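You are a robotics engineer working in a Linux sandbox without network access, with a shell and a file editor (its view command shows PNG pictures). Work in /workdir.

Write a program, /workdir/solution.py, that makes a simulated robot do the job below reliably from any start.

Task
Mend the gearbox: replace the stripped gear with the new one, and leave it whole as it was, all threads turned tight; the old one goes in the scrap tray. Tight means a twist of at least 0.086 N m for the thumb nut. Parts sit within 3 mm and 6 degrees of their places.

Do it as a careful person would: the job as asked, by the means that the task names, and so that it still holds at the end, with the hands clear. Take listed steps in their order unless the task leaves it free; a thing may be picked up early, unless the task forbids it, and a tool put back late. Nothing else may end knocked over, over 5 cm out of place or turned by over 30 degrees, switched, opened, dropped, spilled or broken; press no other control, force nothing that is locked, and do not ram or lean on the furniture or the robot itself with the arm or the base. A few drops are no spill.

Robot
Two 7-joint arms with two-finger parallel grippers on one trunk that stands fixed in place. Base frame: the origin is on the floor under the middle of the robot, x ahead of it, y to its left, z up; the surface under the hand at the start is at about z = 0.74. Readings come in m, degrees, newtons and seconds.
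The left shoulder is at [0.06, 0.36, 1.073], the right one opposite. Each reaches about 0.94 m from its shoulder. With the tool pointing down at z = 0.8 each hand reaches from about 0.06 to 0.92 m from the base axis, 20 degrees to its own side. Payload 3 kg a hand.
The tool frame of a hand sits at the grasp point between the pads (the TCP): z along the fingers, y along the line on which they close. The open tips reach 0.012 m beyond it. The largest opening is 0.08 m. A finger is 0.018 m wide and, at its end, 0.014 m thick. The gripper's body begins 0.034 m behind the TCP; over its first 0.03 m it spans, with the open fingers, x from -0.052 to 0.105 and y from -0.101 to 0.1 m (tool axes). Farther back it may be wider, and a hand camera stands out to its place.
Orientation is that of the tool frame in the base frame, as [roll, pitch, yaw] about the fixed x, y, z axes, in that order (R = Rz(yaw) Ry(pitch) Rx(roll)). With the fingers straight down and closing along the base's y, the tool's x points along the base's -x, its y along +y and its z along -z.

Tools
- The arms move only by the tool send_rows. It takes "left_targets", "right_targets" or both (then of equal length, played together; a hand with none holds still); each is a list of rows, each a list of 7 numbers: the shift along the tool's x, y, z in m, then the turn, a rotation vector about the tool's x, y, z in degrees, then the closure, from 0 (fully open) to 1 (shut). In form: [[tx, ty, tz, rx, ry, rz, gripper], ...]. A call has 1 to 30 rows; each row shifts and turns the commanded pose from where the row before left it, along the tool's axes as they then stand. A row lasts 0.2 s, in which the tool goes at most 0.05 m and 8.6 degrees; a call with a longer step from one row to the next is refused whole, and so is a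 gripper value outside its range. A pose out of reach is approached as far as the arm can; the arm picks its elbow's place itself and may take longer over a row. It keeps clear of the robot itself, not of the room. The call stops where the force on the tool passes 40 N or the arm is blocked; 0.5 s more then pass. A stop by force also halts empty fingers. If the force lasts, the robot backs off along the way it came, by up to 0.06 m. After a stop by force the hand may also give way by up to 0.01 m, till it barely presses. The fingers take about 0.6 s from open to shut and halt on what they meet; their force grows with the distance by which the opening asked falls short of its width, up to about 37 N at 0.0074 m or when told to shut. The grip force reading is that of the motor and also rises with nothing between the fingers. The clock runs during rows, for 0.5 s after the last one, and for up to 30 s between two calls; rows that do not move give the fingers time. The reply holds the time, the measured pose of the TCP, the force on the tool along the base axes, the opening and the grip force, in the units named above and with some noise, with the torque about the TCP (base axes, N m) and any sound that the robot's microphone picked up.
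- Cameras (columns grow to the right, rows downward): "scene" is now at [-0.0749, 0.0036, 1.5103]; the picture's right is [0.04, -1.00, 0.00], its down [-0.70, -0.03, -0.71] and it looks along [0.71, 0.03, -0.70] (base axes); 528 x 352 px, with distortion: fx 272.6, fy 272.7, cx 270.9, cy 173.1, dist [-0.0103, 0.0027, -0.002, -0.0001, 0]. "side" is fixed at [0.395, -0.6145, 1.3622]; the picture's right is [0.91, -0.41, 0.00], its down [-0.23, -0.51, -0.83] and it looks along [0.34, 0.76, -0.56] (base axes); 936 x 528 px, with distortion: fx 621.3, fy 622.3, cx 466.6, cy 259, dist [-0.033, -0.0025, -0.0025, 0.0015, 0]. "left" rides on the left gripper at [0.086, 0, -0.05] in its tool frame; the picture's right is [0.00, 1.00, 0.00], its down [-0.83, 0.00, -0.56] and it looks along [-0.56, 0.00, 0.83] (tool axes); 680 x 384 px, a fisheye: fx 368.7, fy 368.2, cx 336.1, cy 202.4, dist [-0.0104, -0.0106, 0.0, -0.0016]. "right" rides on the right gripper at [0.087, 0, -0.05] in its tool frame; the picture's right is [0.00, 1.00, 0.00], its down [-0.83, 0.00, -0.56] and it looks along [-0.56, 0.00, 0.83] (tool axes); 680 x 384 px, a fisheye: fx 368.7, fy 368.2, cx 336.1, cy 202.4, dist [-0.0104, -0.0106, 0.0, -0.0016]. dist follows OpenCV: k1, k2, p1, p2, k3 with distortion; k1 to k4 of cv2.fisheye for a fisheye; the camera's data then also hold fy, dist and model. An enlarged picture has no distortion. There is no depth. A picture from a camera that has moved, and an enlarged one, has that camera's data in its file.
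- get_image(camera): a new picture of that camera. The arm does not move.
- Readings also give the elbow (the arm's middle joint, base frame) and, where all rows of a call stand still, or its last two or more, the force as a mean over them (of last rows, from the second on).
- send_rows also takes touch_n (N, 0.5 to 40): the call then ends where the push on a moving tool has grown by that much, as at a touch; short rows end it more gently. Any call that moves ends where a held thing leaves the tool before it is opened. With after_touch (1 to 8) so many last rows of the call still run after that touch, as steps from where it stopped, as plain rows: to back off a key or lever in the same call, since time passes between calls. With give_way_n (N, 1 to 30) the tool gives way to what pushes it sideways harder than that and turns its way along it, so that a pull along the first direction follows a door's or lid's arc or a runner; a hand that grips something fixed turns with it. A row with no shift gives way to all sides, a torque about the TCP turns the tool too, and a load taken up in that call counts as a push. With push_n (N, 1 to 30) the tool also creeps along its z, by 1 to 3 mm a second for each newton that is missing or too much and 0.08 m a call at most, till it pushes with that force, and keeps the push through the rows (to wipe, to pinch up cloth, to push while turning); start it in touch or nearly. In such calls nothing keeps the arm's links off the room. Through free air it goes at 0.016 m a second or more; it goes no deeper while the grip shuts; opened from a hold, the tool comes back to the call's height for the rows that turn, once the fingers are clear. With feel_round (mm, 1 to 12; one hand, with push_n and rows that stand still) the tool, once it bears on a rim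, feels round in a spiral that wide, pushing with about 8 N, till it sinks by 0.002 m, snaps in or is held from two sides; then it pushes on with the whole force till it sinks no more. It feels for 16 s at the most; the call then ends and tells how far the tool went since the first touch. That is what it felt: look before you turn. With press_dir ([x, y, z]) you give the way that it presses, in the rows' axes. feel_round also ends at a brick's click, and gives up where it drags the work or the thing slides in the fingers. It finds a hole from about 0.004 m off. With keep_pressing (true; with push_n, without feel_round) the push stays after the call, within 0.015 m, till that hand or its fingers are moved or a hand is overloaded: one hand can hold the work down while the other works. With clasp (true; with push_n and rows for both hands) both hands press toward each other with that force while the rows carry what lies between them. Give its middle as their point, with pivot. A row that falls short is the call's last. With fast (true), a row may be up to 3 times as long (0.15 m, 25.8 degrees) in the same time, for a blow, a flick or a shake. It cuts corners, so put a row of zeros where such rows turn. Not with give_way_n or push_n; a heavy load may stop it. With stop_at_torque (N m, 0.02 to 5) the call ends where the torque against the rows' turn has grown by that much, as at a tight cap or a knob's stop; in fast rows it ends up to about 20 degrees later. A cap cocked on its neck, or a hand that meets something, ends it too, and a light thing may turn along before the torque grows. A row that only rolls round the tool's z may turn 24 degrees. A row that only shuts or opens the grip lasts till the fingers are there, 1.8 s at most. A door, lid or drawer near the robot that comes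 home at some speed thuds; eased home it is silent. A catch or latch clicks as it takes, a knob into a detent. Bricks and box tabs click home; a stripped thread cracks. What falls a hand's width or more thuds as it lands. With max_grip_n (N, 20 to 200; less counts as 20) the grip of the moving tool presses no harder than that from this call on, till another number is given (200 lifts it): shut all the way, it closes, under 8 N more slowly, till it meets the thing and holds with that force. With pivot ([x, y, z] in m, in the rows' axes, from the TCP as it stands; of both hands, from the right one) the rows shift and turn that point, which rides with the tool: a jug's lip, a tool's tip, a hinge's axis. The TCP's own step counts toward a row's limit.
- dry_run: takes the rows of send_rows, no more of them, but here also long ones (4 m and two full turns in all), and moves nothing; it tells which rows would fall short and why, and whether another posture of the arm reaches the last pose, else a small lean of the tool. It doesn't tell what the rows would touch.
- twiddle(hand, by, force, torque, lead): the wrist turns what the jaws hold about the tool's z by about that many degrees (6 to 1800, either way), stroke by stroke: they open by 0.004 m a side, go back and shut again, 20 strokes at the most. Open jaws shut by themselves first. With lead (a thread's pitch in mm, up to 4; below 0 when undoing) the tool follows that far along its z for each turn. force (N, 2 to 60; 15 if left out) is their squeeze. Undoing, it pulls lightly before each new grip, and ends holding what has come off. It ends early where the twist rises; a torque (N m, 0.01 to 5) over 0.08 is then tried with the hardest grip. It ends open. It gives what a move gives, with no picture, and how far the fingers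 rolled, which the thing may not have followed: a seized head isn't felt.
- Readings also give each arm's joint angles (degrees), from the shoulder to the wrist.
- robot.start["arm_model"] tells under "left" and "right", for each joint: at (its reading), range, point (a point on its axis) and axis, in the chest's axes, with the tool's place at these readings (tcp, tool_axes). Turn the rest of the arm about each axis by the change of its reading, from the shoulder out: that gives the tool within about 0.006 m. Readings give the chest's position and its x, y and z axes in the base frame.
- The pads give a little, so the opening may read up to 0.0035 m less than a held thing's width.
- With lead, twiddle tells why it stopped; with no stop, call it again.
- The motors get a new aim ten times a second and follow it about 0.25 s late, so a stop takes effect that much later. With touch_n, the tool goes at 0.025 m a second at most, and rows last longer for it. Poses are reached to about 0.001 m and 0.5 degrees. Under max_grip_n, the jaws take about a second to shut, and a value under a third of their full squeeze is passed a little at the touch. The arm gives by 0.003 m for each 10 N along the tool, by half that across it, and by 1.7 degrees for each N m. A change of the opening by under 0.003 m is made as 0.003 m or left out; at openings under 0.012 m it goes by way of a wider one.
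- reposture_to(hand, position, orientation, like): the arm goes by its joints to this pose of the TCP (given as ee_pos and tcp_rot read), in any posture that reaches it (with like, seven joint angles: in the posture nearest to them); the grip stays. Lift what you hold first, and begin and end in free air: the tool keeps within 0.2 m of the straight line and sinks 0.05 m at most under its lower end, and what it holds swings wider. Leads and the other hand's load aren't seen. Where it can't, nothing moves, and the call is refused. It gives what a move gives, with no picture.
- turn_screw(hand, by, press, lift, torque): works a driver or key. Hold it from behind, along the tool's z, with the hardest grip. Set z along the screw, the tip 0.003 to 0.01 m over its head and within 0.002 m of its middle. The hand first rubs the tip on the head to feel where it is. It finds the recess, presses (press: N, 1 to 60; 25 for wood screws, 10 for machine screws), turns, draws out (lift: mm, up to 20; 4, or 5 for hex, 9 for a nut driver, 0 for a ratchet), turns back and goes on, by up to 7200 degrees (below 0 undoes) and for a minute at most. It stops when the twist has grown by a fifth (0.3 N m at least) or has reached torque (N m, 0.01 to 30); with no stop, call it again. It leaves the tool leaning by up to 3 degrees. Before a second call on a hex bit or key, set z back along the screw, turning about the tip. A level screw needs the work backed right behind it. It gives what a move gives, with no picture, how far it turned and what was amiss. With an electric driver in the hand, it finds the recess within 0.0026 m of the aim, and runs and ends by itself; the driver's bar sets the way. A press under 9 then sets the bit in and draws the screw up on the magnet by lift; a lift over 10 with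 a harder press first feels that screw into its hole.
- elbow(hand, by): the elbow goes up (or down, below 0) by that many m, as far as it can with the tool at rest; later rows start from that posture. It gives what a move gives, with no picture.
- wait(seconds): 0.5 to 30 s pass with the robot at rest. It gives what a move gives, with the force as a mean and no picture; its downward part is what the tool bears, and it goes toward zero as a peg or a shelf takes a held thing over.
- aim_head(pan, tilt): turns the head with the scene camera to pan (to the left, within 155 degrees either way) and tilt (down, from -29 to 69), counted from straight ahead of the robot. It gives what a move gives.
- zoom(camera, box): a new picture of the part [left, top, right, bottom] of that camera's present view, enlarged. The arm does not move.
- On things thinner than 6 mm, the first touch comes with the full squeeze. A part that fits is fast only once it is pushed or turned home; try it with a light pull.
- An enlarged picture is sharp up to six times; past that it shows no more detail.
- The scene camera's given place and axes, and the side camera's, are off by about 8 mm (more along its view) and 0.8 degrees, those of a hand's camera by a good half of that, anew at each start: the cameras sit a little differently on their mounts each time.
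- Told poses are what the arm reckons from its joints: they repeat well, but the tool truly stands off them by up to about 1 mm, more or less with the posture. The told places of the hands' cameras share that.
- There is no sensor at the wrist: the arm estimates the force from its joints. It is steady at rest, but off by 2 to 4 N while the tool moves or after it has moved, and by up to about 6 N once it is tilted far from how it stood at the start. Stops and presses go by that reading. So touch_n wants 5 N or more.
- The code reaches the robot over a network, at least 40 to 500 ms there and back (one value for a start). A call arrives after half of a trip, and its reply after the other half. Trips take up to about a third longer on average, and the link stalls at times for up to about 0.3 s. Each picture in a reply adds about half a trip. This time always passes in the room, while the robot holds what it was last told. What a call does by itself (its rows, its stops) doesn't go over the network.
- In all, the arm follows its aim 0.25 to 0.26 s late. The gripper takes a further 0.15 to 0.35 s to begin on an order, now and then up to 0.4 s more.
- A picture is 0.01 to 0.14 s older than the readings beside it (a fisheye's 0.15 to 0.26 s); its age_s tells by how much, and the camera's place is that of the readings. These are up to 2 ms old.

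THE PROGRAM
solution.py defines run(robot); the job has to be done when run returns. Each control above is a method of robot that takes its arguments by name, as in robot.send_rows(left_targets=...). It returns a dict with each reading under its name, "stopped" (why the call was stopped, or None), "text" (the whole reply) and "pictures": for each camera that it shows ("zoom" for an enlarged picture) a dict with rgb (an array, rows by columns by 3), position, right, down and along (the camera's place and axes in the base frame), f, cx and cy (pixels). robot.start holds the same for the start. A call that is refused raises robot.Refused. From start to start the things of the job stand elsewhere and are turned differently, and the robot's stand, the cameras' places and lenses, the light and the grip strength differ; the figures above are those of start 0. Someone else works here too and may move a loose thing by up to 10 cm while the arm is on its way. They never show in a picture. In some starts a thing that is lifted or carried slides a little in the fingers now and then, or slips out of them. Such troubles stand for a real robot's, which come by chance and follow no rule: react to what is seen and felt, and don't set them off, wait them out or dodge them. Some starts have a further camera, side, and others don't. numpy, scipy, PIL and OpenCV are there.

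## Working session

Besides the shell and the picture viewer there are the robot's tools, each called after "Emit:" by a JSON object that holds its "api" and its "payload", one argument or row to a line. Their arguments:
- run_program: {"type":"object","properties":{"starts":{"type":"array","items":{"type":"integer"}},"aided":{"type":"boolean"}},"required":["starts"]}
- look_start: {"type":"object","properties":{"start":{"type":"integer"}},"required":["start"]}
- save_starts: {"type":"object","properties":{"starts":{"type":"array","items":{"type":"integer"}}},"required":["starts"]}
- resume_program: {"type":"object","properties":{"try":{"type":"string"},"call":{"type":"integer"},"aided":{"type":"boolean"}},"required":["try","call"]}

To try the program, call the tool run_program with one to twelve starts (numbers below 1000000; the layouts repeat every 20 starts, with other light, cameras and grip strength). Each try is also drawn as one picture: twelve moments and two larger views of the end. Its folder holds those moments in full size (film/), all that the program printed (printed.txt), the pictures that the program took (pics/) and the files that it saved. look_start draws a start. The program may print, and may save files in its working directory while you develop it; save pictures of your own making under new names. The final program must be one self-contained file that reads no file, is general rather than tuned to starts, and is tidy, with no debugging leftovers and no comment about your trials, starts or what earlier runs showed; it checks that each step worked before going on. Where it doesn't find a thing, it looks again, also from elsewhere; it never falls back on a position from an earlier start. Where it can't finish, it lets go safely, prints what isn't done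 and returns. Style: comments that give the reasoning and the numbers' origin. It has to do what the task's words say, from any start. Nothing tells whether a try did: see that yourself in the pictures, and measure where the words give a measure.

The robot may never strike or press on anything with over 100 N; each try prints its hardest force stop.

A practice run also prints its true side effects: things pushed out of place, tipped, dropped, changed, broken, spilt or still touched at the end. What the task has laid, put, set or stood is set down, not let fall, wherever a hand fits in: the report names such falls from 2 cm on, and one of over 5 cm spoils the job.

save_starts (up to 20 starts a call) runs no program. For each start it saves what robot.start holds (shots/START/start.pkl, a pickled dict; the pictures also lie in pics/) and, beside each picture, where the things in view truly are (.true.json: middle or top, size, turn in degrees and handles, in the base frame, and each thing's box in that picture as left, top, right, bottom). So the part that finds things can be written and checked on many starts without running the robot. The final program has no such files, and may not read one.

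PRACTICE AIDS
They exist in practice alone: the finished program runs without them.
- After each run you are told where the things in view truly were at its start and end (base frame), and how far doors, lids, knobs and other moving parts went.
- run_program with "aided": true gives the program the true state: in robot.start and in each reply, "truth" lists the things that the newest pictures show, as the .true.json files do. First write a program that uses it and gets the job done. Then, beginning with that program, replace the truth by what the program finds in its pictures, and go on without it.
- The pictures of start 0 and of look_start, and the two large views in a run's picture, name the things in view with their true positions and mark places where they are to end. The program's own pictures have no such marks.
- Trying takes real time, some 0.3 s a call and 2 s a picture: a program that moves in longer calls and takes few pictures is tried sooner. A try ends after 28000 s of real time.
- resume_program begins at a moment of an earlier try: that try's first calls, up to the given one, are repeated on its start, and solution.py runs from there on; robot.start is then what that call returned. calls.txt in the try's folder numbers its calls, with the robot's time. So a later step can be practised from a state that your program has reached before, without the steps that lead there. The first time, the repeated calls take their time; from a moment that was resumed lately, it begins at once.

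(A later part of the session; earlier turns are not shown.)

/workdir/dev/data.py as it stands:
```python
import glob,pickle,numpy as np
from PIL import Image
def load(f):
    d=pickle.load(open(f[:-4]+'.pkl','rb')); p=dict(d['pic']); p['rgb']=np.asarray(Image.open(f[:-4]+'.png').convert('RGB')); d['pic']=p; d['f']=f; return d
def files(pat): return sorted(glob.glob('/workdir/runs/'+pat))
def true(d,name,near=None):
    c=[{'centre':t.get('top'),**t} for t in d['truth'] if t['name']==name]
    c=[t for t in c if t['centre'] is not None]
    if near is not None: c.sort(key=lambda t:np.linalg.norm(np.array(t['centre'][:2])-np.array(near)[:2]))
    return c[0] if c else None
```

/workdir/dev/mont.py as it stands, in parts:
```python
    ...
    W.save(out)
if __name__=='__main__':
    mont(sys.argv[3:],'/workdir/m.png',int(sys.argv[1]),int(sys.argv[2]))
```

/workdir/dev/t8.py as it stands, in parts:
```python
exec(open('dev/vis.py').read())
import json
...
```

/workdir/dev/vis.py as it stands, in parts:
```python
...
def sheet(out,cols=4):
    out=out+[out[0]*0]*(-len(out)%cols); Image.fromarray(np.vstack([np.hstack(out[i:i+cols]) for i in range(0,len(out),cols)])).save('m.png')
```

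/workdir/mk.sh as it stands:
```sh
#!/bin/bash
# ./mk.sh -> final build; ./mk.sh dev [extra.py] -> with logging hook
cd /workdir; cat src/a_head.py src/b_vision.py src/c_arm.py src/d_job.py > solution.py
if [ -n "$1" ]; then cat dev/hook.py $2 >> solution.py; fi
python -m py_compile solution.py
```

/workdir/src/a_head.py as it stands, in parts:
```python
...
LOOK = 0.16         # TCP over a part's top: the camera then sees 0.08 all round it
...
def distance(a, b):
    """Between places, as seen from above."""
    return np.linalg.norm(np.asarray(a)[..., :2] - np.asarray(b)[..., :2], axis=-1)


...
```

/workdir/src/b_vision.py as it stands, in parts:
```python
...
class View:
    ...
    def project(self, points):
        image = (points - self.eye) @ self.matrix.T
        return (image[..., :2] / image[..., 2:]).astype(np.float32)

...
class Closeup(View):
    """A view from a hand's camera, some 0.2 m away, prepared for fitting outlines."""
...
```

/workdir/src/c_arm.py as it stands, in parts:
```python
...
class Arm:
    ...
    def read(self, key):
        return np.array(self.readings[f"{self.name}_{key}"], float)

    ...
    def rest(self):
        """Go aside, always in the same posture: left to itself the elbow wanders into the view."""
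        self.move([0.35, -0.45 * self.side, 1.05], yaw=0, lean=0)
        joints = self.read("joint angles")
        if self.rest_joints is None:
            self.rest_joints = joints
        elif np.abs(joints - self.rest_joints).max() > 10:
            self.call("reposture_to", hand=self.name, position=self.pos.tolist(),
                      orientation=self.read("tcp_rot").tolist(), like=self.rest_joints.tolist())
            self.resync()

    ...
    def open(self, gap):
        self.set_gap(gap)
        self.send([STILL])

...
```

```bash
cd /workdir
ev(){ grep -v "^  " runs/017_start$1/log.txt | cut -c1-175; }; ev 7 | grep -n "" | sed -n '10,26p;44,62p'
```

```text
10:EVENT setback in take_off tipped on purpose
11:STEP take_off thumb nut t 131.9 call 48
12:SEEN thumb nut right at [ 373. -153.] 0.74 [372.3, -152.3, 746.3] h0 t0 s0.83 cpu 0.8 TRUE [0.373, -0.152, 0.746] tilt 180
13:SEEN thumb nut right at [ 410. -144.] 0.74 [372.3, -152.3, 746.3] h0 t0 s0.83 cpu 1.6 TRUE [0.373, -0.152, 0.746] tilt 180
14:STEP take_off thumb nut t 143.9 call 58
15:SEEN thumb nut right at [592. -99.] 0.846 [591.9, -98.5, 852.3] h0 t0 s0.86 cpu 0.8 TRUE [0.592, -0.099, 0.852] tilt 0
16:STRESS tip thumb nut [0.54  0.172 0.748] 65 0.058
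17:EVENT setback in take_off tipped on purpose
18:STEP take_off thumb nut t 228.1 call 79
19:EVENT unseen thumb nut right at [540. 172.] 0.74  cpu 1.1 TRUE [0.55, 0.076, 0.746] tilt 180
20:SEEN thumb nut right at [551.  79.] 0.74 [549.6, 76.7, 746.3] h0 t0 s0.88 cpu 0.9 TRUE [0.55, 0.076, 0.746] tilt 180
21:STEP take_off cover t 245.3 call 94
22:SEEN cover right at [592. -46.] 0.812 [591.8, -45.8, 829.3] h-89 t0 s0.87 cpu 1.3 TRUE [0.592, -0.046, 0.829] tilt 0
23:STEP take_off spacer t 270.1 call 107
24:SEEN spacer right at [592. -66.] 0.832 [591.7, -66.5, 837.3] h0 t0 s0.86 cpu 0.8 TRUE [0.592, -0.067, 0.837] tilt 0
25:SEEN spacer right at [592. -46.] 0.832 [591.7, -66.5, 837.3] h0 t0 s0.86 cpu 1.6 TRUE [0.592, -0.067, 0.837] tilt 0
26:STEP take_off output gear t 297.5 call 125
44:STEP put_on new gear t 399.5 call 192
45:SEEN new gear right at [398.   9.] 0.74 [395.0, 9.0, 754.3] h0 t0 s0.71 cpu 0.8 TRUE [0.395, 0.009, 0.754] tilt 0
46:GRIP new gear 108 0 [395.    9.  769.3] (0, 0)
47:FELT new gear -0.3
48:STEP put_on output gear t 435.6 call 210
49:SEEN output gear right at [ 378. -322.] 0.74 [377.6, -321.6, 748.8] h0 t0 s0.83 cpu 0.9 TRUE [0.378, -0.322, 0.748] tilt 0
50:GRIP output gear 67 0 [ 377.6 -321.6  762.3] (0, 0)
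51:FELT output gear -0.3
52:STEP put_on spacer t 463.7 call 226
53:SEEN spacer right at [440. -44.] 0.74 [439.0, -45.5, 745.3] h0 t0 s0.92 cpu 0.9 TRUE [0.439, -0.046, 0.745] tilt 0
54:GRIP spacer 100 0 [439.  -45.5 754.3] (0, 0)
55:FELT spacer -0.3
56:STEP put_on cover t 490.3 call 242
57:SEEN cover right at [447. 134.] 0.74 [446.5, 133.1, 757.3] h-90 t0 s0.96 cpu 1.2 TRUE [0.447, 0.133, 0.757] tilt 0
58:GRIP cover 90 0 [446.5 133.1 766.3] (0, 0)
59:FELT cover 0.1
60:STEP put_on thumb nut t 518.4 call 258
61:SEEN thumb nut right at [ 372. -152.] 0.74 [372.1, -152.1, 746.3] h0 t0 s0.81 cpu 0.9 TRUE [0.373, -0.152, 0.746] tilt 180
62:GRIP thumb nut 94 0 [ 372.1 -152.1  754.8] (0, 0)
```

```bash
cd /workdir && cat > dev/lk.py <<'E'
# usage: lk.py half size cols run_start:kNNN[:name] ...  -> crops round the true part (or target) in both views
exec(open('dev/vis.py').read())
def looks(spec):
    d,k=spec.split(':')[:2]; base='runs/%s/k%03d'%(d if 'start' in d else '017_start'+d,int(k)); p=pickle.load(open(base+'.pkl','rb')); vs=[]
    for i in (0,1):
        pic=dict(p['pics'][i]); pic['rgb']=np.asarray(Image.open(base+'_%d.png'%i).convert('RGB')); pic['position']=p['eyes'][i]
        vs.append(Closeup(pic,0,p['axes'][i]))
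    return vs,p
def truth(p,name):
    T=[t for t in p['truth'] if name in t['name'] and 'centre' in t and 'leaflet' not in t['name']]; T.sort(key=lambda t:distance(t['centre'],p['target'])); return T[0] if T else None
def crop(v,c,half,size,label=''):
    im=(255*(v.rgb/255)**0.7).astype(np.uint8); q=v.project(np.array(c)); h=v.focal*half/np.linalg.norm(v.eye-c); s=size/(2*h)
    im=cv2.warpAffine(im,np.float32([[s,0,size/2-s*q[0]],[0,s,size/2-s*q[1]]]),(size,size),flags=cv2.INTER_CUBIC); cv2.putText(im,label,(3,14),0,.45,(0,255,255)); return im
if __name__=='__main__' and len(sys.argv)>4:
    half,size,cols=float(sys.argv[1]),int(sys.argv[2]),int(sys.argv[3]); out=[]
    for spec in sys.argv[4:]:
        vs,p=looks(spec); t=truth(p,spec.split(':')[2]) if spec.count(':')>1 else None
        out+=[crop(v,t['centre'] if t else p['target'],half,size,spec+(' t%s'%t['tilt'] if t else '')) for v in vs]
    sheet(out,cols)
E
cat > dev/ev.sh <<'E'
#!/bin/bash
# ev.sh run start : event log with look numbers
awk '/^  LOOK/{k=$2;next} /^  /{next} /^SEEN|^EVENT unseen/{sub(/cpu [0-9.]+ /,""); print k,$0;next} {print}' /workdir/runs/$1_start$2/log.txt | sed 's/[][,]//g; s/  */ /g' | cut -c1-170
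E
chmod +x dev/ev.sh; for s in 7 8 10 12 14 16 17 19 1 4 6 15; do dev/ev.sh 017 $s | grep -E "TRUE.*tilt [1-9]" | awk -v s=$s '{print s,$0}' | awk '{key=$1" "$(NF-4)" "$(NF-3)" "$NF; if(!(key in a)){a[key]=1;print}}'; done | cut -c1-150
```

```text
7 k006 SEEN thumb nut right at 373. -153. 0.74 372.3 -152.3 746.3 h0 t0 s0.83 TRUE 0.373 -0.152 0.746 tilt 180
7 k008 EVENT unseen thumb nut right at 540. 172. 0.74 TRUE 0.55 0.076 0.746 tilt 180
7 k027 SEEN thumb nut right at 592. 8. 0.846 591.6 7.0 852.3 h0 t0 s0.88 TRUE 0.592 0.007 0.852 tilt 180
7 k030 SEEN thumb nut right at 592. 7. 0.846 592.2 7.4 852.3 h0 t0 s0.88 TRUE 0.593 0.007 0.852 tilt 180
10 k005 EVENT unseen thumb nut left at 502. -250. 0.74 TRUE 0.471 -0.114 0.749 tilt 90
10 k028 SEEN stripped gear left at 561. -59. 0.742 561.3 -58.6 756.4 h99 t123 s0.67 TRUE 0.562 -0.06 0.757 tilt 124
10 k030 EVENT unseen new gear left at 502. -250. 0.74 TRUE 0.522 -0.105 0.753 tilt 124
10 k041 SEEN stripped gear left at 561. -59. 0.742 561.5 -58.8 757.1 h99 t123 s0.68 TRUE 0.563 -0.06 0.757 tilt 124
12 k027 EVENT unseen cover right at 642. -76. 0.825 TRUE 0.67 0.016 0.806 tilt 55
14 k022 SEEN spacer left at 346. -111. 0.74 346.7 -110.4 747.1 h117 t90 s0.78 TRUE 0.347 -0.11 0.746 tilt 90
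14 k023 SEEN spacer left at 365. -132. 0.74 357.4 -120.1 746.6 h121 t87 s0.78 TRUE 0.358 -0.12 0.746 tilt 90
16 k006 SEEN thumb nut left at 424. 43. 0.739 424.0 42.4 745.4 h0 t0 s0.88 TRUE 0.425 0.042 0.746 tilt 180
16 k009 EVENT unseen cover left at 591. 85. 0.824 TRUE 0.592 0.053 0.845 tilt 14
6 k007 SEEN thumb nut left at 399. 84. 0.74 398.7 82.7 749.8 h275 t89 s0.74 TRUE 0.398 0.082 0.749 tilt 90
```

```bash
cd /workdir && for s in 16 15 14; do dev/ev.sh 017 $s | grep "SEEN thumb nut" | grep " 0.74 \| 0.739 " | head -3; done; python dev/lk.py 0.018 220 6 7:6:nut 7:9:nut 16:6:nut 7:27:nut 7:7:nut 016_start5:23:nut 6:7:nut 14:22:spacer 10:28:stripped
```

```text
k006 SEEN thumb nut left at 424. 43. 0.739 424.0 42.4 745.4 h0 t0 s0.88 TRUE 0.425 0.042 0.746 tilt 180
k006 SEEN thumb nut left at 384. 16. 0.739 424.0 42.4 745.4 h0 t0 s0.88 TRUE 0.425 0.042 0.746 tilt 180
k008 SEEN thumb nut left at 491. 53. 0.74 493.5 53.5 746.4 h0 t0 s0.78 TRUE 0.493 0.054 0.746 tilt 0
k024 SEEN thumb nut left at 494. 54. 0.74 493.4 53.3 746.4 h0 t0 s0.88 TRUE 0.493 0.054 0.746 tilt 0
k030 SEEN thumb nut left at 440. 54. 0.74 439.7 52.9 746.0 h0 t0 s0.91 TRUE 0.44 0.053 0.746 tilt 0
k031 SEEN thumb nut left at 442. -10. 0.74 441.4 -11.9 746.0 h0 t0 s0.89 TRUE 0.442 -0.011 0.746 tilt 0
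```

View /workdir/m.png

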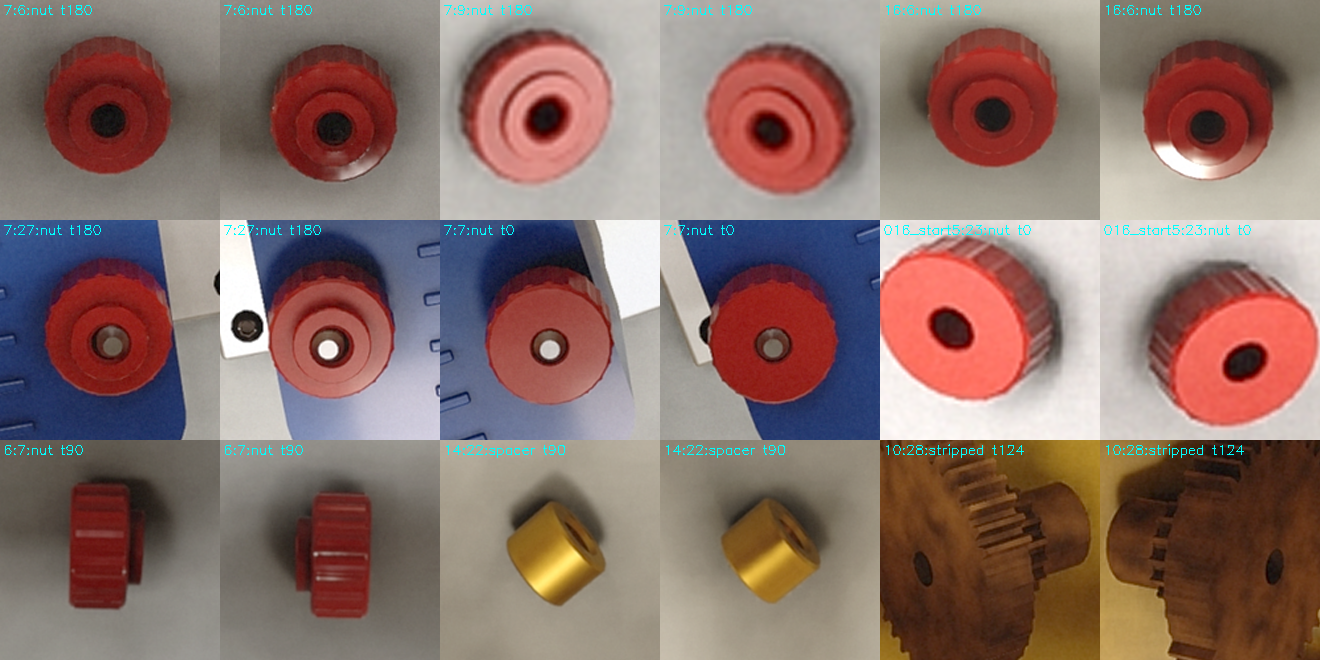

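```bash
cd /workdir && echo ==10; dev/ev.sh 017 10 | sed -n '9,22p;38,75p' | cut -c1-140; echo ==14; dev/ev.sh 017 14 | grep -A14 "put_on spacer" | head -16| cut -c1-140
```

```text
==10
STRESS tip thumb nut 0.502 -0.25 0.748 -93 0.031
EVENT setback in take_off tipped on purpose
STEP take_off thumb nut t 142.4 call 47
k005 EVENT unseen thumb nut left at 502. -250. 0.74 TRUE 0.471 -0.114 0.749 tilt 90
k007 EVENT unseen thumb nut left at 469. -115. 0.74 TRUE 0.471 -0.114 0.749 tilt 90
k009 EVENT unseen thumb nut left at 691. 85. 0.825 TRUE 0.692 0.001 0.852 tilt 0
k010 EVENT unseen thumb nut left at 691. 25. 0.825 TRUE 0.692 0.001 0.852 tilt 0
EVENT setback in take_off the thumb nut is nowhere to be seen
STEP take_off thumb nut t 210.7 call 85
k011 EVENT unseen thumb nut left at 502. -250. 0.74 TRUE 0.471 -0.114 0.749 tilt 90
k013 SEEN thumb nut left at 469. -115. 0.74 471.2 -113.4 749.5 h-6 t69 s0.60 TRUE 0.471 -0.114 0.749 tilt 90
STEP take_off thumb nut t 234.1 call 100
k014 SEEN thumb nut left at 691. 2. 0.846 690.7 2.4 852.1 h0 t0 s0.89 TRUE 0.692 0.001 0.852 tilt 0
STEP take_off cover t 327.6 call 122
EVENT setback in scrap tipped on purpose
STEP scrap stripped gear t 464.8 call 197
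k024 EVENT unseen stripped gear left at 502. -250. 0.74 
k028 SEEN stripped gear left at 561. -59. 0.742 561.3 -58.6 756.4 h99 t123 s0.67 TRUE 0.562 -0.06 0.757 tilt 124
k028 SEEN stripped gear left at 545. -72. 0.74 561.3 -58.6 756.4 h99 t123 s0.67 TRUE 0.562 -0.06 0.757 tilt 124
STEP put_on new gear t 506.8 call 223
k029 SEEN new gear left at 487. 149. 0.74 488.7 147.9 754.1 h0 t0 s0.70 TRUE 0.49 0.147 0.754 tilt 0
GRIP new gear -86 0 488.7 147.9 769.1 (0 0)
STRESS tip new gear 0.502 -0.25 0.748 -133 0.045
EVENT setback in put_on tipped on purpose
STEP put_on new gear t 537.9 call 235
k030 EVENT unseen new gear left at 502. -250. 0.74 TRUE 0.522 -0.105 0.753 tilt 124
k032 SEEN new gear left at 513. -99. 0.74 520.3 -104.2 752.9 h-9 t124 s0.73 TRUE 0.522 -0.105 0.753 tilt 124
GRIP new gear -155 -14.0 512.9 -103.1 757.9 (np.int64(55) 63.38462646013371)
STEP put_on new gear t 594.7 call 259
k034 SEEN new gear left at 495. -242. 0.74 495.0 -241.0 754.1 h0 t0 s0.72 TRUE 0.496 -0.242 0.754 tilt 0
k034 SEEN new gear left at 502. -258. 0.74 495.0 -241.0 754.1 h0 t0 s0.72 TRUE 0.496 -0.242 0.754 tilt 0
GRIP new gear -114 0 495. -241. 769.1 (0 0)
FELT new gear 0.0
STEP put_on output gear t 633.6 call 280
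k035 SEEN output gear left at 470. 42. 0.74 468.1 43.3 748.6 h0 t0 s0.71 TRUE 0.469 0.042 0.748 tilt 0
GRIP output gear -98 0 468.1 43.3 762.1 (0 0)
FELT output gear 0.2
STEP put_on spacer t 665.4 call 296
k036 SEEN spacer left at 618. -131. 0.74 617.7 -130.9 745.1 h0 t0 s0.90 TRUE 0.619 -0.132 0.745 tilt 0
GRIP spacer -91 0 617.7 -130.9 754.1 (0 0)
FELT spacer 0.0
STEP put_on cover t 698.9 call 313
k037 SEEN cover left at 587. 235. 0.74 585.8 235.4 757.1 h-89 t0 s0.96 TRUE 0.587 0.234 0.757 tilt 0
GRIP cover -89 0 585.8 235.4 766.1 (0 0)
FELT cover -0.1
STEP put_on thumb nut t 731.9 call 329
k038 SEEN thumb nut left at 471. -113. 0.738 469.9 -113.1 747.9 h172 t105 s0.61 TRUE 0.471 -0.114 0.749 tilt 90
GRIP thumb nut -8 -28 469.9 -113.1 754. (np.int64(55) 21.540042978814718)
STEP put_on thumb nut t 768.7 call 343
k039 SEEN thumb nut left at 506. -254. 0.74 503.1 -253.1 746.1 h0 t0 s0.78 TRUE 0.504 -0.254 0.746 tilt 0
GRIP thumb nut -114 0 503.1 -253.1 754.6 (0 0)
FELT thumb nut 0.0
==14
STEP put_on spacer t 559.3 call 231
k022 SEEN spacer left at 346. -111. 0.74 346.7 -110.4 747.1 h117 t90 s0.78 TRUE 0.347 -0.11 0.746 tilt 90
k022 SEEN spacer left at 365. -133. 0.74 346.7 -110.4 747.1 h117 t90 s0.78 TRUE 0.347 -0.11 0.746 tilt 90
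GRIP spacer -63 -28 346.7 -110.4 757.3 (np.int64(55) 6.895632088071451)
STEP put_on spacer t 594.7 call 249
k023 SEEN spacer left at 365. -132. 0.74 357.4 -120.1 746.6 h121 t87 s0.78 TRUE 0.358 -0.12 0.746 tilt 90
GRIP spacer -59 -28 357.4 -120.1 756.5 (np.int64(55) 3.9859111757898993)
STEP put_on spacer t 624.2 call 262
k025 SEEN spacer left at 352. -111. 0.74 351.9 -110.8 745.0 h0 t0 s0.93 TRUE 0.352 -0.11 0.745 tilt 0
k025 SEEN spacer left at 366. -133. 0.74 351.9 -110.8 745.0 h0 t0 s0.93 TRUE 0.352 -0.11 0.745 tilt 0
GRIP spacer -118 0 351.9 -110.8 754. (0 0)
FELT spacer -0.2
STEP put_on cover t 660.9 call 285
k026 SEEN cover left at 394. 162. 0.74 393.8 162.6 757.8 h-90 t-0 s0.97 TRUE 0.394 0.164 0.757 tilt 0
GRIP cover -90 0 393.8 162.6 766.5 (0 0)
EVENT setback in put_on the fingers missed the cover
```

```bash
cd /workdir && echo ==19; dev/ev.sh 017 19 | grep -A14 "put_on output" | head -14 | cut -c1-140; grep -A22 "STEP put_on output" runs/017_start19/log.txt | head -24 | cut -c1-190;  grep REFUSED runs/017_start*/log.txt | cut -c1-400
```

```text
==19
STEP put_on output gear t 517.5 call 195
k023 SEEN output gear left at 458. 176. 0.746 457.5 176.2 754.4 h0 t0 s0.72 TRUE 0.458 0.176 0.748 tilt 0
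GRIP output gear -85 0 457.5 176.2 767.9 (0 0)
FELT output gear -9.5
STEP put_on output gear t 557.8 call 214
k024 SEEN output gear left at 591. 49. 0.815 591.3 60.2 824.3 h88 t200 s0.58 
GRIP output gear -92 0 591.4 61.8 828.5 (np.int64(-28) 131.60239131827686)
STEP put_on output gear t 614.6 call 228
k025 SEEN output gear left at 333. 223. 0.74 332.3 223.0 760.7 h331 t11 s0.54 TRUE 0.457 0.176 0.748 tilt 0
GRIP output gear -87 0 332.3 223. 770.3 (0 0)
EVENT setback in put_on the fingers missed the output gear
STEP put_on output gear t 637.9 call 239
k026 SEEN output gear left at 332. 223. 0.748 335.0 225.5 756.8 h0 t0 s0.52 TRUE 0.457 0.176 0.748 tilt 0
GRIP output gear -116 0 335. 225.5 770.3 (0 0)
STEP put_on output gear t 517.5 call 195
  #196 send l 9  t 520.1 [0.4573, 0.1769, 0.9225] [179.7, 0.0, 20.3] F [0.9, -0.8, 0.1] op 0.0087 J [31, -4, -6, 149, 0, 35, -135]  
  #197 send l 1  t 521.0 [0.4575, 0.1764, 0.9224] [179.8, 0.1, 20.3] F [1.1, -0.7, 0.1] op 0.0087 J [31, -4, -6, 149, 0, 35, -135]  
  #198 zoom left [211, 3, 459, 251]
  #199 send l 9  t 523.7 [0.4575, 0.1764, 0.9226] [180.0, 0.0, -159.9] F [0.2, 0.6, 0.0] op 0.0087 J [21, -4, 4, 149, 0, 36, 45]  
  #200 zoom left [211, 5, 459, 253]
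  LOOK k023
SEEN output gear left at [458. 176.] 0.746 [457.5, 176.2, 754.4] h0 t0 s0.72 cpu 0.8 TRUE [0.458, 0.176, 0.748] tilt 0
GRIP output gear -85 0 [457.5 176.2 767.9] (0, 0)
  #201 send l 17  t 528.8 [0.457, 0.1764, 0.7795] [-179.7, -0.2, 95.0] F [1.5, 0.2, 0.1] op 0.0357 J [28, 20, -2, 147, 3, 13, -62]  
  #202 send l 3 {'touch_n': 6} t 530.1 [0.4572, 0.176, 0.7677] [-179.7, -0.2, 95.1] F [0.7, 0.4, 0.4] op 0.0357 J [27, 22, -2, 147, 3, 12, -62]  
  #203 send l 1 {'max_grip_n': 30} t 531.7 [0.4571, 0.176, 0.7679] [-179.8, -0.2, 95.1] F [0.6, 0.4, 0.4] op 0.0144 J [27, 22, -2, 147, 3, 12, -62]  
  #204 send l 6  t 533.6 [0.4567, 0.1767, 0.9104] [-179.9, -0.1, 95.0] F [0.6, -0.5, 0.6] op 0.0122 J [27, -2, -3, 149, 0, 34, -60]  
  #205 send l 10  t 536.3 [0.5912, 0.0541, 0.8766] [179.8, 0.0, 89.9] F [2.1, -0.9, 0.1] op 0.0122 J [31, 26, -2, 114, 1, 40, -61]  
  #206 send l 11 {'touch_n': 6} t 538.8 [0.5915, 0.0538, 0.8491] [179.9, -0.1, 89.9] F [0.8, -1.1, 0.3] op 0.0122 J [31, 29, -1, 113, 1, 38, -61] STOP stopped in row 9 (left hand): the force
  #207 send l 4 {'touch_n': 6} t 539.9 [0.5916, 0.0537, 0.8489] [179.9, -0.1, 89.9] F [1.3, -0.6, 0.7] op 0.0122 J [31, 29, -1, 113, 1, 38, -60] STOP stopped in row 3 (left hand): the force 
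  #208 send l 3 {'push_n': 8, 'feel_round': 4} t 550.1 [0.5908, 0.0494, 0.8347] [179.5, -0.5, 90.3] F [1.3, 0.3, 1.5] op 0.0122 J [31, 31, -1, 113, 0, 36, -59] STOP stopped in row 3 (left ha
  #209 send l 1  t 551.2 [0.5907, 0.0495, 0.8345] [179.5, -0.5, 90.2] F [1.3, 0.9, -0.1] op 0.0262 J [31, 31, -1, 113, 0, 36, -59]  
  #210 send l 1  t 552.1 [0.5909, 0.0491, 0.8564] [-180.0, -0.4, 90.2] F [1.1, 0.5, -0.3] op 0.0262 J [31, 28, -1, 113, 0, 39, -59]  
  #211 send l 1  t 553.6 [0.591, 0.0492, 0.8566] [-180.0, -0.5, 90.2] F [0.5, 0.4, 0.0] op 0.0103 J [31, 28, -1, 113, 0, 39, -59]  
  #212 send l 7 {'touch_n': 6} t 555.9 [0.591, 0.0487, 0.8349] [-180.0, -0.5, 90.2] F [0.2, 0.6, 1.3] op 0.0103 J [31, 31, 0, 112, 0, 37, -59] STOP stopped in row 7 (left hand): the force on
  #213 send l 1 {'touch_n': 6} t 556.8 [0.5911, 0.0487, 0.8348] [-180.0, -0.5, 90.3] F [-0.9, 1.4, 4.8] op 0.0103 J [31, 31, 0, 112, 0, 37, -59]  
  #214 send l 2  t 557.8 [0.5909, 0.0495, 0.9104] [-180.0, -0.4, 90.2] F [1.3, -0.3, 0.5] op 0.0103 J [30, 23, 0, 112, -1, 45, -59]  
--
runs/017_start19/log.txt:REFUSED reposture_to it found no way there; nothing moved {'hand': 'left', 'position': [0.2857, 0.2201, 0.9014], 'orientation': [178.9, 1.2, 92.1], 'like': [-7.1, -45.6, -10.0, 161.4, -7.6, 64.0, -10.9]}
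```

```bash
cd /workdir && dev/ev.sh 017 19 | grep -A22 "take_off spacer" | head -24 | cut -c1-140; echo ==4;  dev/ev.sh 017 4 | grep -A14 "STRESS tip stripped" | cut -c1-140; grep -A30 "STRESS tip stripped" runs/017_start4/log.txt | tail -14 | cut -c1-200
```

```text
STEP take_off spacer t 260.9 call 93
k010 SEEN spacer left at 592. 33. 0.832 591.5 33.2 837.3 h0 t0 s0.92 TRUE 0.592 0.033 0.837 tilt 0
k010 SEEN spacer left at 591. 54. 0.832 591.5 33.2 837.3 h0 t0 s0.92 TRUE 0.592 0.033 0.837 tilt 0
STRESS slip spacer row 0 of 3 from 0.5913 0.0329 0.8465
EVENT setback in take_off the spacer has slipped out of the fingers
STEP take_off spacer t 286.9 call 108
k011 SEEN spacer left at 591. 24. 0.825 591.3 33.9 830.3 h0 t0 s0.93 TRUE 0.592 0.033 0.837 tilt 0
STEP take_off output gear t 311.4 call 122
k012 EVENT unseen output gear left at 591. 54. 0.815 
k013 EVENT unseen output gear left at 592. 84. 0.825 TRUE 0.458 0.176 0.748 tilt 0
k014 EVENT unseen output gear left at 591. 24. 0.825 
k016 EVENT unseen output gear left at 553. 14. 0.74 
k017 EVENT unseen output gear left at 460. -47. 0.74 
k019 SEEN output gear left at 466. 177. 0.74 458.0 176.2 756.6 h188 t6 s0.73 TRUE 0.458 0.176 0.748 tilt 0
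STEP scrap stripped gear t 453.2 call 162
k020 SEEN stripped gear left at 591. 54. 0.805 591.7 63.6 819.3 h0 t0 s0.71 TRUE 0.592 0.063 0.819 tilt 0
STRESS slip stripped gear row 6 of 8 from 0.5912 0.0636 0.9095
EVENT setback in scrap the stripped gear has slipped out of the fingers
STEP scrap stripped gear t 480.3 call 173
k021 SEEN stripped gear left at 645. -128. 0.74 643.4 -119.6 754.3 h0 t0 s0.70 TRUE 0.644 -0.12 0.758 tilt 0
STEP put_on new gear t 486.9 call 179
k022 SEEN new gear left at 556. 290. 0.74 555.0 288.3 754.3 h0 t0 s0.74 TRUE 0.555 0.288 0.754 tilt 0
GRIP new gear -68 0 555. 288.3 769.3 (0 0)
FELT new gear -0.2
==4
STRESS tip stripped gear 0.33 0.348 0.748 -58 0.037
EVENT setback in scrap tipped on purpose
STEP scrap stripped gear t 416.9 call 191
k025 SEEN stripped gear left at 309. 387. 0.74 309.6 387.1 754.2 h0 t0 s0.66 TRUE 0.31 0.386 0.754 tilt 0
k025 SEEN stripped gear left at 330. 348. 0.74 309.6 387.1 754.2 h0 t0 s0.66 TRUE 0.31 0.386 0.754 tilt 0
GRIP stripped gear -54 0 309.6 387.1 769.2 (0 0)
EVENT setback in scrap the fingers missed the stripped gear
STEP scrap stripped gear t 446.5 call 208
k026 SEEN stripped gear left at 310. 387. 0.74 309.9 387.6 754.2 h0 t0 s0.70 TRUE 0.31 0.386 0.754 tilt 0
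GRIP stripped gear -24 0 309.9 387.6 769.2 (0 0)
EVENT setback in scrap the fingers missed the stripped gear
STEP scrap stripped gear t 468.2 call 220
k027 SEEN stripped gear left at 310. 388. 0.74 309.8 387.5 754.2 h0 t0 s0.69 TRUE 0.31 0.386 0.754 tilt 0
GRIP stripped gear -84 0 309.8 387.5 769.2 (0 0)
EVENT setback in scrap the fingers missed the stripped gear
  LOOK k025
SEEN stripped gear left at [309. 387.] 0.74 [309.6, 387.1, 754.2] h0 t0 s0.66 cpu 0.8 TRUE [0.31, 0.386, 0.754] tilt 0
SEEN stripped gear left at [330. 348.] 0.74 [309.6, 387.1, 754.2] h0 t0 s0.66 cpu 1.6 TRUE [0.31, 0.386, 0.754] tilt 0
GRIP stripped gear -54 0 [309.6 387.1 769.2] (0, 0)
  #202 send l 14  t 435.1 [0.3114, 0.387, 0.9113] [-180.0, -0.1, 126.3] F [1.3, -1.3, 1.8] op 0.0348 J [-63, -99, 80, 174, 81, 100, -110]  left hand out of reach, approached as far as the arm can: row
  #203 send l 30 {'touch_n': 6} t 436.8 [0.3133, 0.3869, 0.8957] [-179.5, -0.5, 126.2] F [1.8, -0.9, 3.0] op 0.0348 J [-63, -99, 84, 174, 84, 100, -110]  left hand out of reach, approached as far as t
  #204 send l 6 {'touch_n': 6} t 438.8 [0.3156, 0.3876, 0.8724] [-179.5, -0.5, 126.2] F [1.8, -0.8, 1.7] op 0.0348 J [-62, -94, 89, 174, 89, 94, -110]  
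  #205 send l 1 {'max_grip_n': 30} t 440.9 [0.3156, 0.3876, 0.8724] [-179.5, -0.5, 126.2] F [1.7, -0.6, 1.7] op 0.0 J [-62, -94, 89, 174, 89, 94, -110]  
EVENT setback in scrap the fingers missed the stripped gear
  #207 send l 1  t 445.0 [0.3156, 0.3876, 0.8724] [-179.5, -0.5, 126.2] F [1.7, -1.0, 1.7] op 0.0081 J [-62, -94, 89, 174, 89, 94, -110]  
  #208 send l 4  t 446.5 [0.314, 0.3883, 1.0129] [-179.6, -0.4, 126.3] F [2.2, 0.7, 1.1] op 0.0081 J [-65, -86, 54, 166, 53, 94, -108]  
STEP scrap stripped gear t 446.5 call 208
  #209 send l 10  t 449.2 [0.3099, 0.3862, 0.928] [-180.0, -0.1, 51.0] F [1.3, -0.4, 0.8] op 0.0081 J [-61, -92, 73, 174, 73, 93, -184]  
  #210 send l 1  t 450.1 [0.3099, 0.3863, 0.9282] [-180.0, -0.1, 51.1] F [1.6, 0.2, 1.1] op 0.0081 J [-61, -92, 73, 174, 73, 93, -184]  
```

```bash
cd /workdir
python - <<'E'
import glob,re
for f in sorted(glob.glob('/workdir/runs/01[4-7]_start*/log.txt')):
    L=open(f).read().split('\n'); 
    for i,l in enumerate(L):
        if 'left the tool' in l and not any('STRESS slip' in x for x in L[i-2:i]):
            step=[x for x in L[:i] if x.startswith('STEP')]
            print(f[14:-8],step[-1][:30] if step else ''); 
            for x in L[i-3:i+1]:
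                m=re.search(r'(#\d+ \w+ \w \d+).*? t ([\d.]+) (\[.*?\]).*op ([\d.]+)',x); r=re.search(r'in row \d+',x)
                print('    ',m and m.groups(),r and r.group(0))
E
dev/ev.sh 017 8 | grep -B4 -A4 "EVENT setback" | cut -c1-140 | tail -32
```

```text
014_start11 STEP mount output gear
     ('#140 send l 4', '310.6', '[0.594, -0.0802, 0.7623]', '0.0354') None
     ('#141 send l 1', '312.4', '[0.594, -0.08, 0.7618]', '0.0146') None
     None None
     ('#143 send l 8', '314.5', '[0.5938, -0.0803, 0.8285]', '0.0') in row 4
014_start11 STEP mount output gear
     ('#157 send l 1', '338.2', '[0.5931, -0.0831, 0.7613]', '0.0146') None
     None None
     ('#159 send l 8', '341.3', '[0.5936, -0.0828, 0.9088]', '0.0146') None
     ('#160 send l 7', '343.3', '[0.6787, 0.0598, 0.9093]', '0.0') in row 7
014_start15 STEP remove gearbox cover
     ('#66 send l 1', '201.3', '[0.6428, 0.0542, 0.8378]', '0.0556') None
     None None
     ('#68 send l 4', '203.6', '[0.642, 0.0547, 0.9102]', '0.0556') None
     ('#69 send l 12', '206.2', '[0.5025, 0.1696, 0.829]', '0.0489') in row 11
014_start4 STEP mount thumb nut
     ('#282 send l 4', '643.2', '[0.5918, 0.0016, 0.8604]', '0.0403') None
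     ('#283 send l 1', '644.9', '[0.5921, 0.0008, 0.8602]', '0.0185') None
     None None
     ('#285 send l 3', '646.9', '[0.592, 0.0009, 0.9055]', '0.0') in row 3
014_start4 STEP mount thumb nut
     ('#298 send l 4', '665.8', '[0.5928, 0.0009, 0.8602]', '0.04') None
     ('#299 send l 1', '667.9', '[0.5922, 0.0009, 0.8603]', '0.0189') None
     None None
     ('#301 send l 3', '670.0', '[0.5926, 0.0015, 0.9058]', '0.0041') in row 3
014_start4 STEP mount thumb nut
     ('#314 send l 4', '690.3', '[0.5923, 0.0005, 0.8602]', '0.04') None
     ('#315 send l 1', '692.2', '[0.5921, 0.0005, 0.8603]', '0.0185') None
     None None
     ('#317 send l 3', '694.3', '[0.5922, 0.0006, 0.9059]', '0.0') in row 3
014_start6 STEP mount brass spacer
     ('#163 send r 4', '332.0', '[0.4519, -0.1198, 0.7543]', '0.0336') None
     ('#164 send r 1', '333.6', '[0.4519, -0.1199, 0.7543]', '0.0123') None
     None None
     ('#166 send r 8', '336.4', '[0.4516, -0.1194, 0.9107]', '0.0053') in row 8
016_start0 STEP put_on spacer t 461.5 cal
     ('#180 send l 17', '474.6', '[0.5534, 0.1216, 0.7669]', '0.0335') None
     ('#181 send l 4', '476.4', '[0.5533, 0.1211, 0.7541]', '0.0335') None
     ('#182 send l 1', '478.3', '[0.5533, 0.1213, 0.7542]', '0.0124') None
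     ('#183 send l 7', '481.0', '[0.5537, 0.1213, 0.9105]', '0.005') in row 7
017_start15 STEP take_off thumb nut t 62.0
     ('#56 send l 25', '141.9', '[0.6421, 0.1062, 0.867]', '0.0179') None
     ('#57 send l 3', '143.3', '[0.6422, 0.1065, 0.8718]', '0.0179') None
     ('#58 send l 2', '144.5', '[0.643, 0.1069, 0.9102]', '0.0179') None
     ('#59 send l 25', '150.4', '[0.4914, 0.0533, 0.7747]', '0.0111') in row 25
017_start16 STEP take_off cover t 232.2 ca
     ('#86 send l 15', '243.2', '[0.5903, 0.0549, 0.8619]', '0.0762') None
     ('#87 send l 7', '245.2', '[0.5904, 0.0549, 0.837]', '0.0762') None
     ('#88 send l 1', '246.8', '[0.5912, 0.0553, 0.8376]', '0.0558') None
     ('#89 send l 3', '248.0', '[0.5905, 0.0552, 0.9096]', '0.0466') in row 3
STRESS tip output gear 0.332 0.08 0.748 119 0.032
EVENT setback in take_off tipped on purpose
STEP take_off output gear t 325.2 call 119
k012 SEEN output gear right at 348. 50. 0.74 347.5 50.4 748.9 h0 t0 s0.80 TRUE 0.348 0.05 0.748 tilt 0
k012 SEEN output gear right at 332. 80. 0.74 347.5 50.4 748.9 h0 t0 s0.80 TRUE 0.348 0.05 0.748 tilt 0
STEP scrap stripped gear t 339.1 call 129
--
FELT spacer -0.2
STEP put_on cover t 472.1 call 198
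k018 SEEN cover right at 538. 100. 0.74 537.5 100.3 757.4 h-90 t0 s0.94 TRUE 0.538 0.1 0.757 tilt 0
GRIP cover 90 0 537.5 100.3 766.4 (0 0)
EVENT setback in put_on the fingers do not get round the cover
STEP put_on cover t 493.7 call 209
k019 EVENT unseen cover right at 538. 100. 0.74 TRUE 0.599 0.063 0.757 tilt 0
k021 SEEN cover right at 606. 59. 0.74 597.7 63.2 757.4 h-89 t0 s0.94 TRUE 0.599 0.063 0.757 tilt 0
GRIP cover 91 10 597.7 63.2 766.4 (10 0)
--
STEP put_on thumb nut t 567.6 call 248
k023 SEEN thumb nut right at 440. -60. 0.74 439.5 -60.9 746.4 h0 t0 s0.85 TRUE 0.44 -0.061 0.746 tilt 0
GRIP thumb nut 98 0 439.5 -60.9 754.9 (0 0)
STRESS slip thumb nut row 7 of 8 from 0.4401 -0.0605 0.9109
EVENT setback in put_on the thumb nut has slipped out of the fingers
STEP put_on thumb nut t 596.5 call 261
k024 EVENT unseen thumb nut right at 591. -66. 0.825 TRUE 0.728 -0.049 0.746 tilt 0
k025 EVENT unseen thumb nut right at 591. -126. 0.825 TRUE 0.728 -0.049 0.746 tilt 0
k027 SEEN thumb nut right at 728. -49. 0.74 728.3 -48.7 746.4 h0 t0 s0.86 TRUE 0.728 -0.049 0.746 tilt 0
GRIP thumb nut -25 0 728.3 -48.7 754.9 (0 0)
EVENT setback in put_on the right arm was stopped: stopped in row 27 (right hand): the force on the tool passed its limit at 40 N (the readi
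STEP put_on thumb nut t 640.0 call 285
k028 SEEN thumb nut right at 728. -49. 0.74 728.3 -48.7 746.4 h0 t0 s0.87 TRUE 0.728 -0.049 0.746 tilt 0
GRIP thumb nut 5 10 728.3 -48.7 754.9 (10 0)
STEP put_on thumb nut t 668.1 call 298
```

```bash
cd /workdir && dev/ev.sh 017 15 | grep -A9 "STRESS slip thumb nut" | tail -12 | cut -c1-140; grep -B3 "passed its limit" runs/017_start8/log.txt | grep "^  #" | cut -c1-200; python dev/lk.py 0.1 330 4 12:27:cover 12:29:cover 16:9:cover 8:27:nut 15:36:nut 15:37:nut
```

```text
STRESS slip thumb nut row 2 of 8 from 0.4938 0.053 0.9102
EVENT setback in put_on the thumb nut has slipped out of the fingers
STEP put_on thumb nut t 597.9 call 263
k025 EVENT unseen thumb nut left at 643. 83. 0.825 TRUE 0.578 0.084 0.746 tilt 0
k026 EVENT unseen thumb nut left at 643. 23. 0.825 TRUE 0.578 0.084 0.746 tilt 0
k028 EVENT unseen thumb nut left at 581. 85. 0.74 TRUE 0.578 0.084 0.746 tilt 0
k030 EVENT unseen thumb nut right at 659. -671. 0.74 TRUE 0.492 -0.007 0.746 tilt 0
EVENT setback in put_on the thumb nut is nowhere to be seen
STEP put_on thumb nut t 656.5 call 302
k031 EVENT unseen thumb nut right at 643. 83. 0.825 TRUE 0.578 0.084 0.746 tilt 0
  #282 send r 27  t 634.0 [0.7294, -0.0481, 0.7725] [179.7, -0.2, 155.2] F [0.0, 0.4, 0.3] op 0.04 J [11, 59, 19, 74, -22, 50, 60] STOP stopped in row 27 (right hand): the force on the tool passed its
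```

View /workdir/m.png

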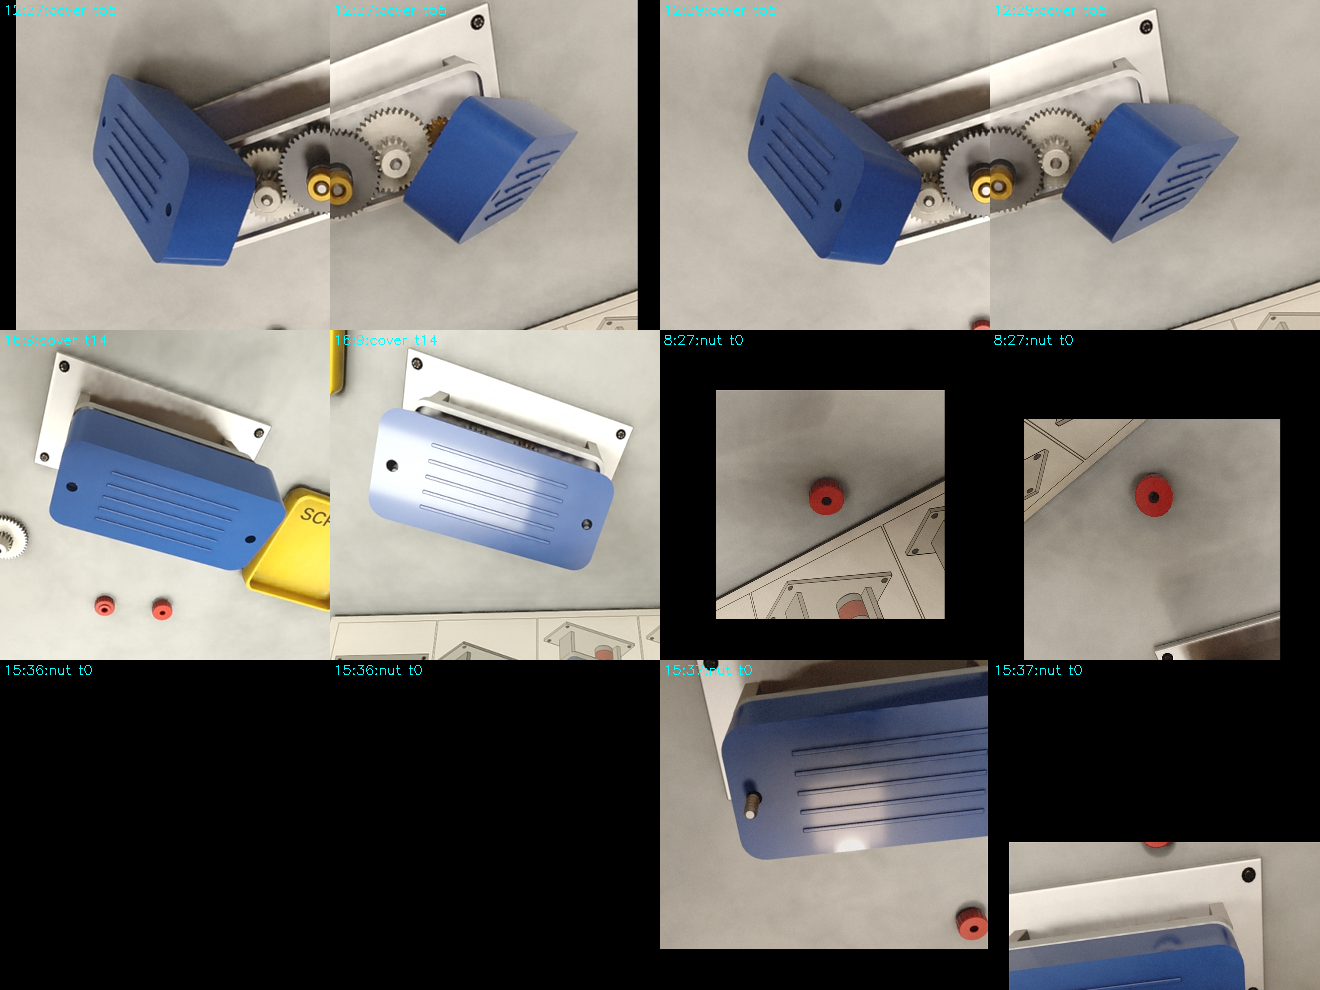

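```bash
cd /workdir
cp -r src src_v1; python - <<'E'
exec(open('dev/lk.py').read().split("if __name__")[0])
import re
vs,p=looks('12:27'); print(truth(p,'cover')); vs,p=looks('6:7'); print(truth(p,'nut'))
# near reach: low poses with big j4
rows=[]
for f in glob.glob('runs/017_start*/log.txt'):
    for l in open(f):
        m=re.search(r'send (\w) .*? t [\d.]+ (\[.*?\]) (\[.*?\]).*J (\[.*?\])',l)
        if m:
            pos,rot,J=eval(m.group(2)),eval(m.group(3)),eval(m.group(4)); sh=[.06,.36 if m.group(1)=='l' else -.36]
            if abs(rot[1])<2: rows.append((round(float(distance(pos,sh)),2),round(pos[2],2),*J,'out of reach' in l,f[14:16],m.group(1)))
low=sorted(set(r for r in rows if r[1]<.78)); seen=set()
for r in low:
    if r[0] not in seen and r[0]<.42: seen.add(r[0]); print(r)
A=np.array([r[2:9] for r in rows if r[0]>.4 and r[1]<1]); print(np.percentile(A,[0,1,50,99,100],axis=0).round())
E
grep -c reposture runs/017_start*/calls.txt; grep -h "repo " runs/017_start*/log.txt | head -5 | cut -c1-50,170-330; grep -h "out of reach" runs/017_start*/log.txt | wc -l
```

```text
{'name': 'gearbox cover', 'centre': [0.67, 0.016, 0.806], 'size': [0.124, 0.056, 0.034], 'yaw': -126.0, 'tilt': 55, 'foot_top_z': [0.744, 0.869]}
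{'name': 'thumb nut', 'centre': [0.398, 0.082, 0.749], 'size': [0.018, 0.018, 0.012], 'yaw': 4.0, 'tilt': 90, 'foot_top_z': [0.74, 0.758]}
(0.27, 0.77, 164, -37, -118, 160, 92, -32, -36, False, '19', 'l')
(0.32, 0.76, 5, 16, -2, 166, -14, -2, -50, False, '7/', 'r')
(0.33, 0.77, -13, 23, 39, 158, -75, 15, 3, False, '14', 'l')
(0.38, 0.75, -3, 24, 24, 152, -60, 11, -16, False, '7/', 'r')
(0.39, 0.77, -53, 56, 66, 147, -88, 49, -3, False, '14', 'l')
(0.41, 0.77, -108, -25, 144, 147, 52, 19, -102, False, '8/', 'r')
[[-108.  -31.  -34.   64.  -83.    9. -175.]
 [ -45.   -4.  -20.   68.  -70.   16. -161.]
 [  10.   34.   24.  106.  -16.   46.  -42.]
 [  45.   66.   85.  151.   14.   72.   94.]
 [  61.   75.  144.  154.   62.   84.   97.]]
runs/017_start1/calls.txt:2
runs/017_start10/calls.txt:2
runs/017_start12/calls.txt:22
runs/017_start14/calls.txt:1
runs/017_start15/calls.txt:19
runs/017_start16/calls.txt:18
runs/017_start17/calls.txt:3
runs/017_start19/calls.txt:2
runs/017_start4/calls.txt:1
runs/017_start6/calls.txt:3
runs/017_start7/calls.txt:1
runs/017_start8/calls.txt:1
  #11 repo l 0 {'position': [0.3501, 0.4501, 1.049 1.049] [-180.0, 0.0, -179.7] F [-0.2, 0.0, 0.7] op 0.0801 J [-6, -46, -11, 161, -9, 64, -10]  
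  #347 repo r 0 {'position': [0.3505, -0.4504, 1.00.4504, 1.0504] [-179.9, -0.1, -179.9] F [0.6, 2.0, 1.3] op 0.0799 J [-7, -46, -10, 161, -8, 64, -10]  
  #11 repo r 0 {'position': [0.3492, -0.4503, 1.05, 1.0501] [-179.9, -0.1, 179.8] F [-0.1, -0.2, -0.2] op 0.0799 J [-7, -46, -10, 161, -8, 64, -10]  
  #415 repo l 0 {'position': [0.3491, 0.4506, 1.044511, 1.0497] [179.9, -0.1, -179.7] F [1.9, 0.1, 1.7] op 0.0103 J [-7, -46, -10, 162, -8, 64, -10]  
  #11 repo l 0 {'position': [0.3497, 0.4501, 1.0505, 1.0504] [-179.8, 0.1, -179.7] F [-1.8, 1.4, 1.9] op 0.08 J [-2, -46, -15, 161, -12, 65, -7]  
96
```

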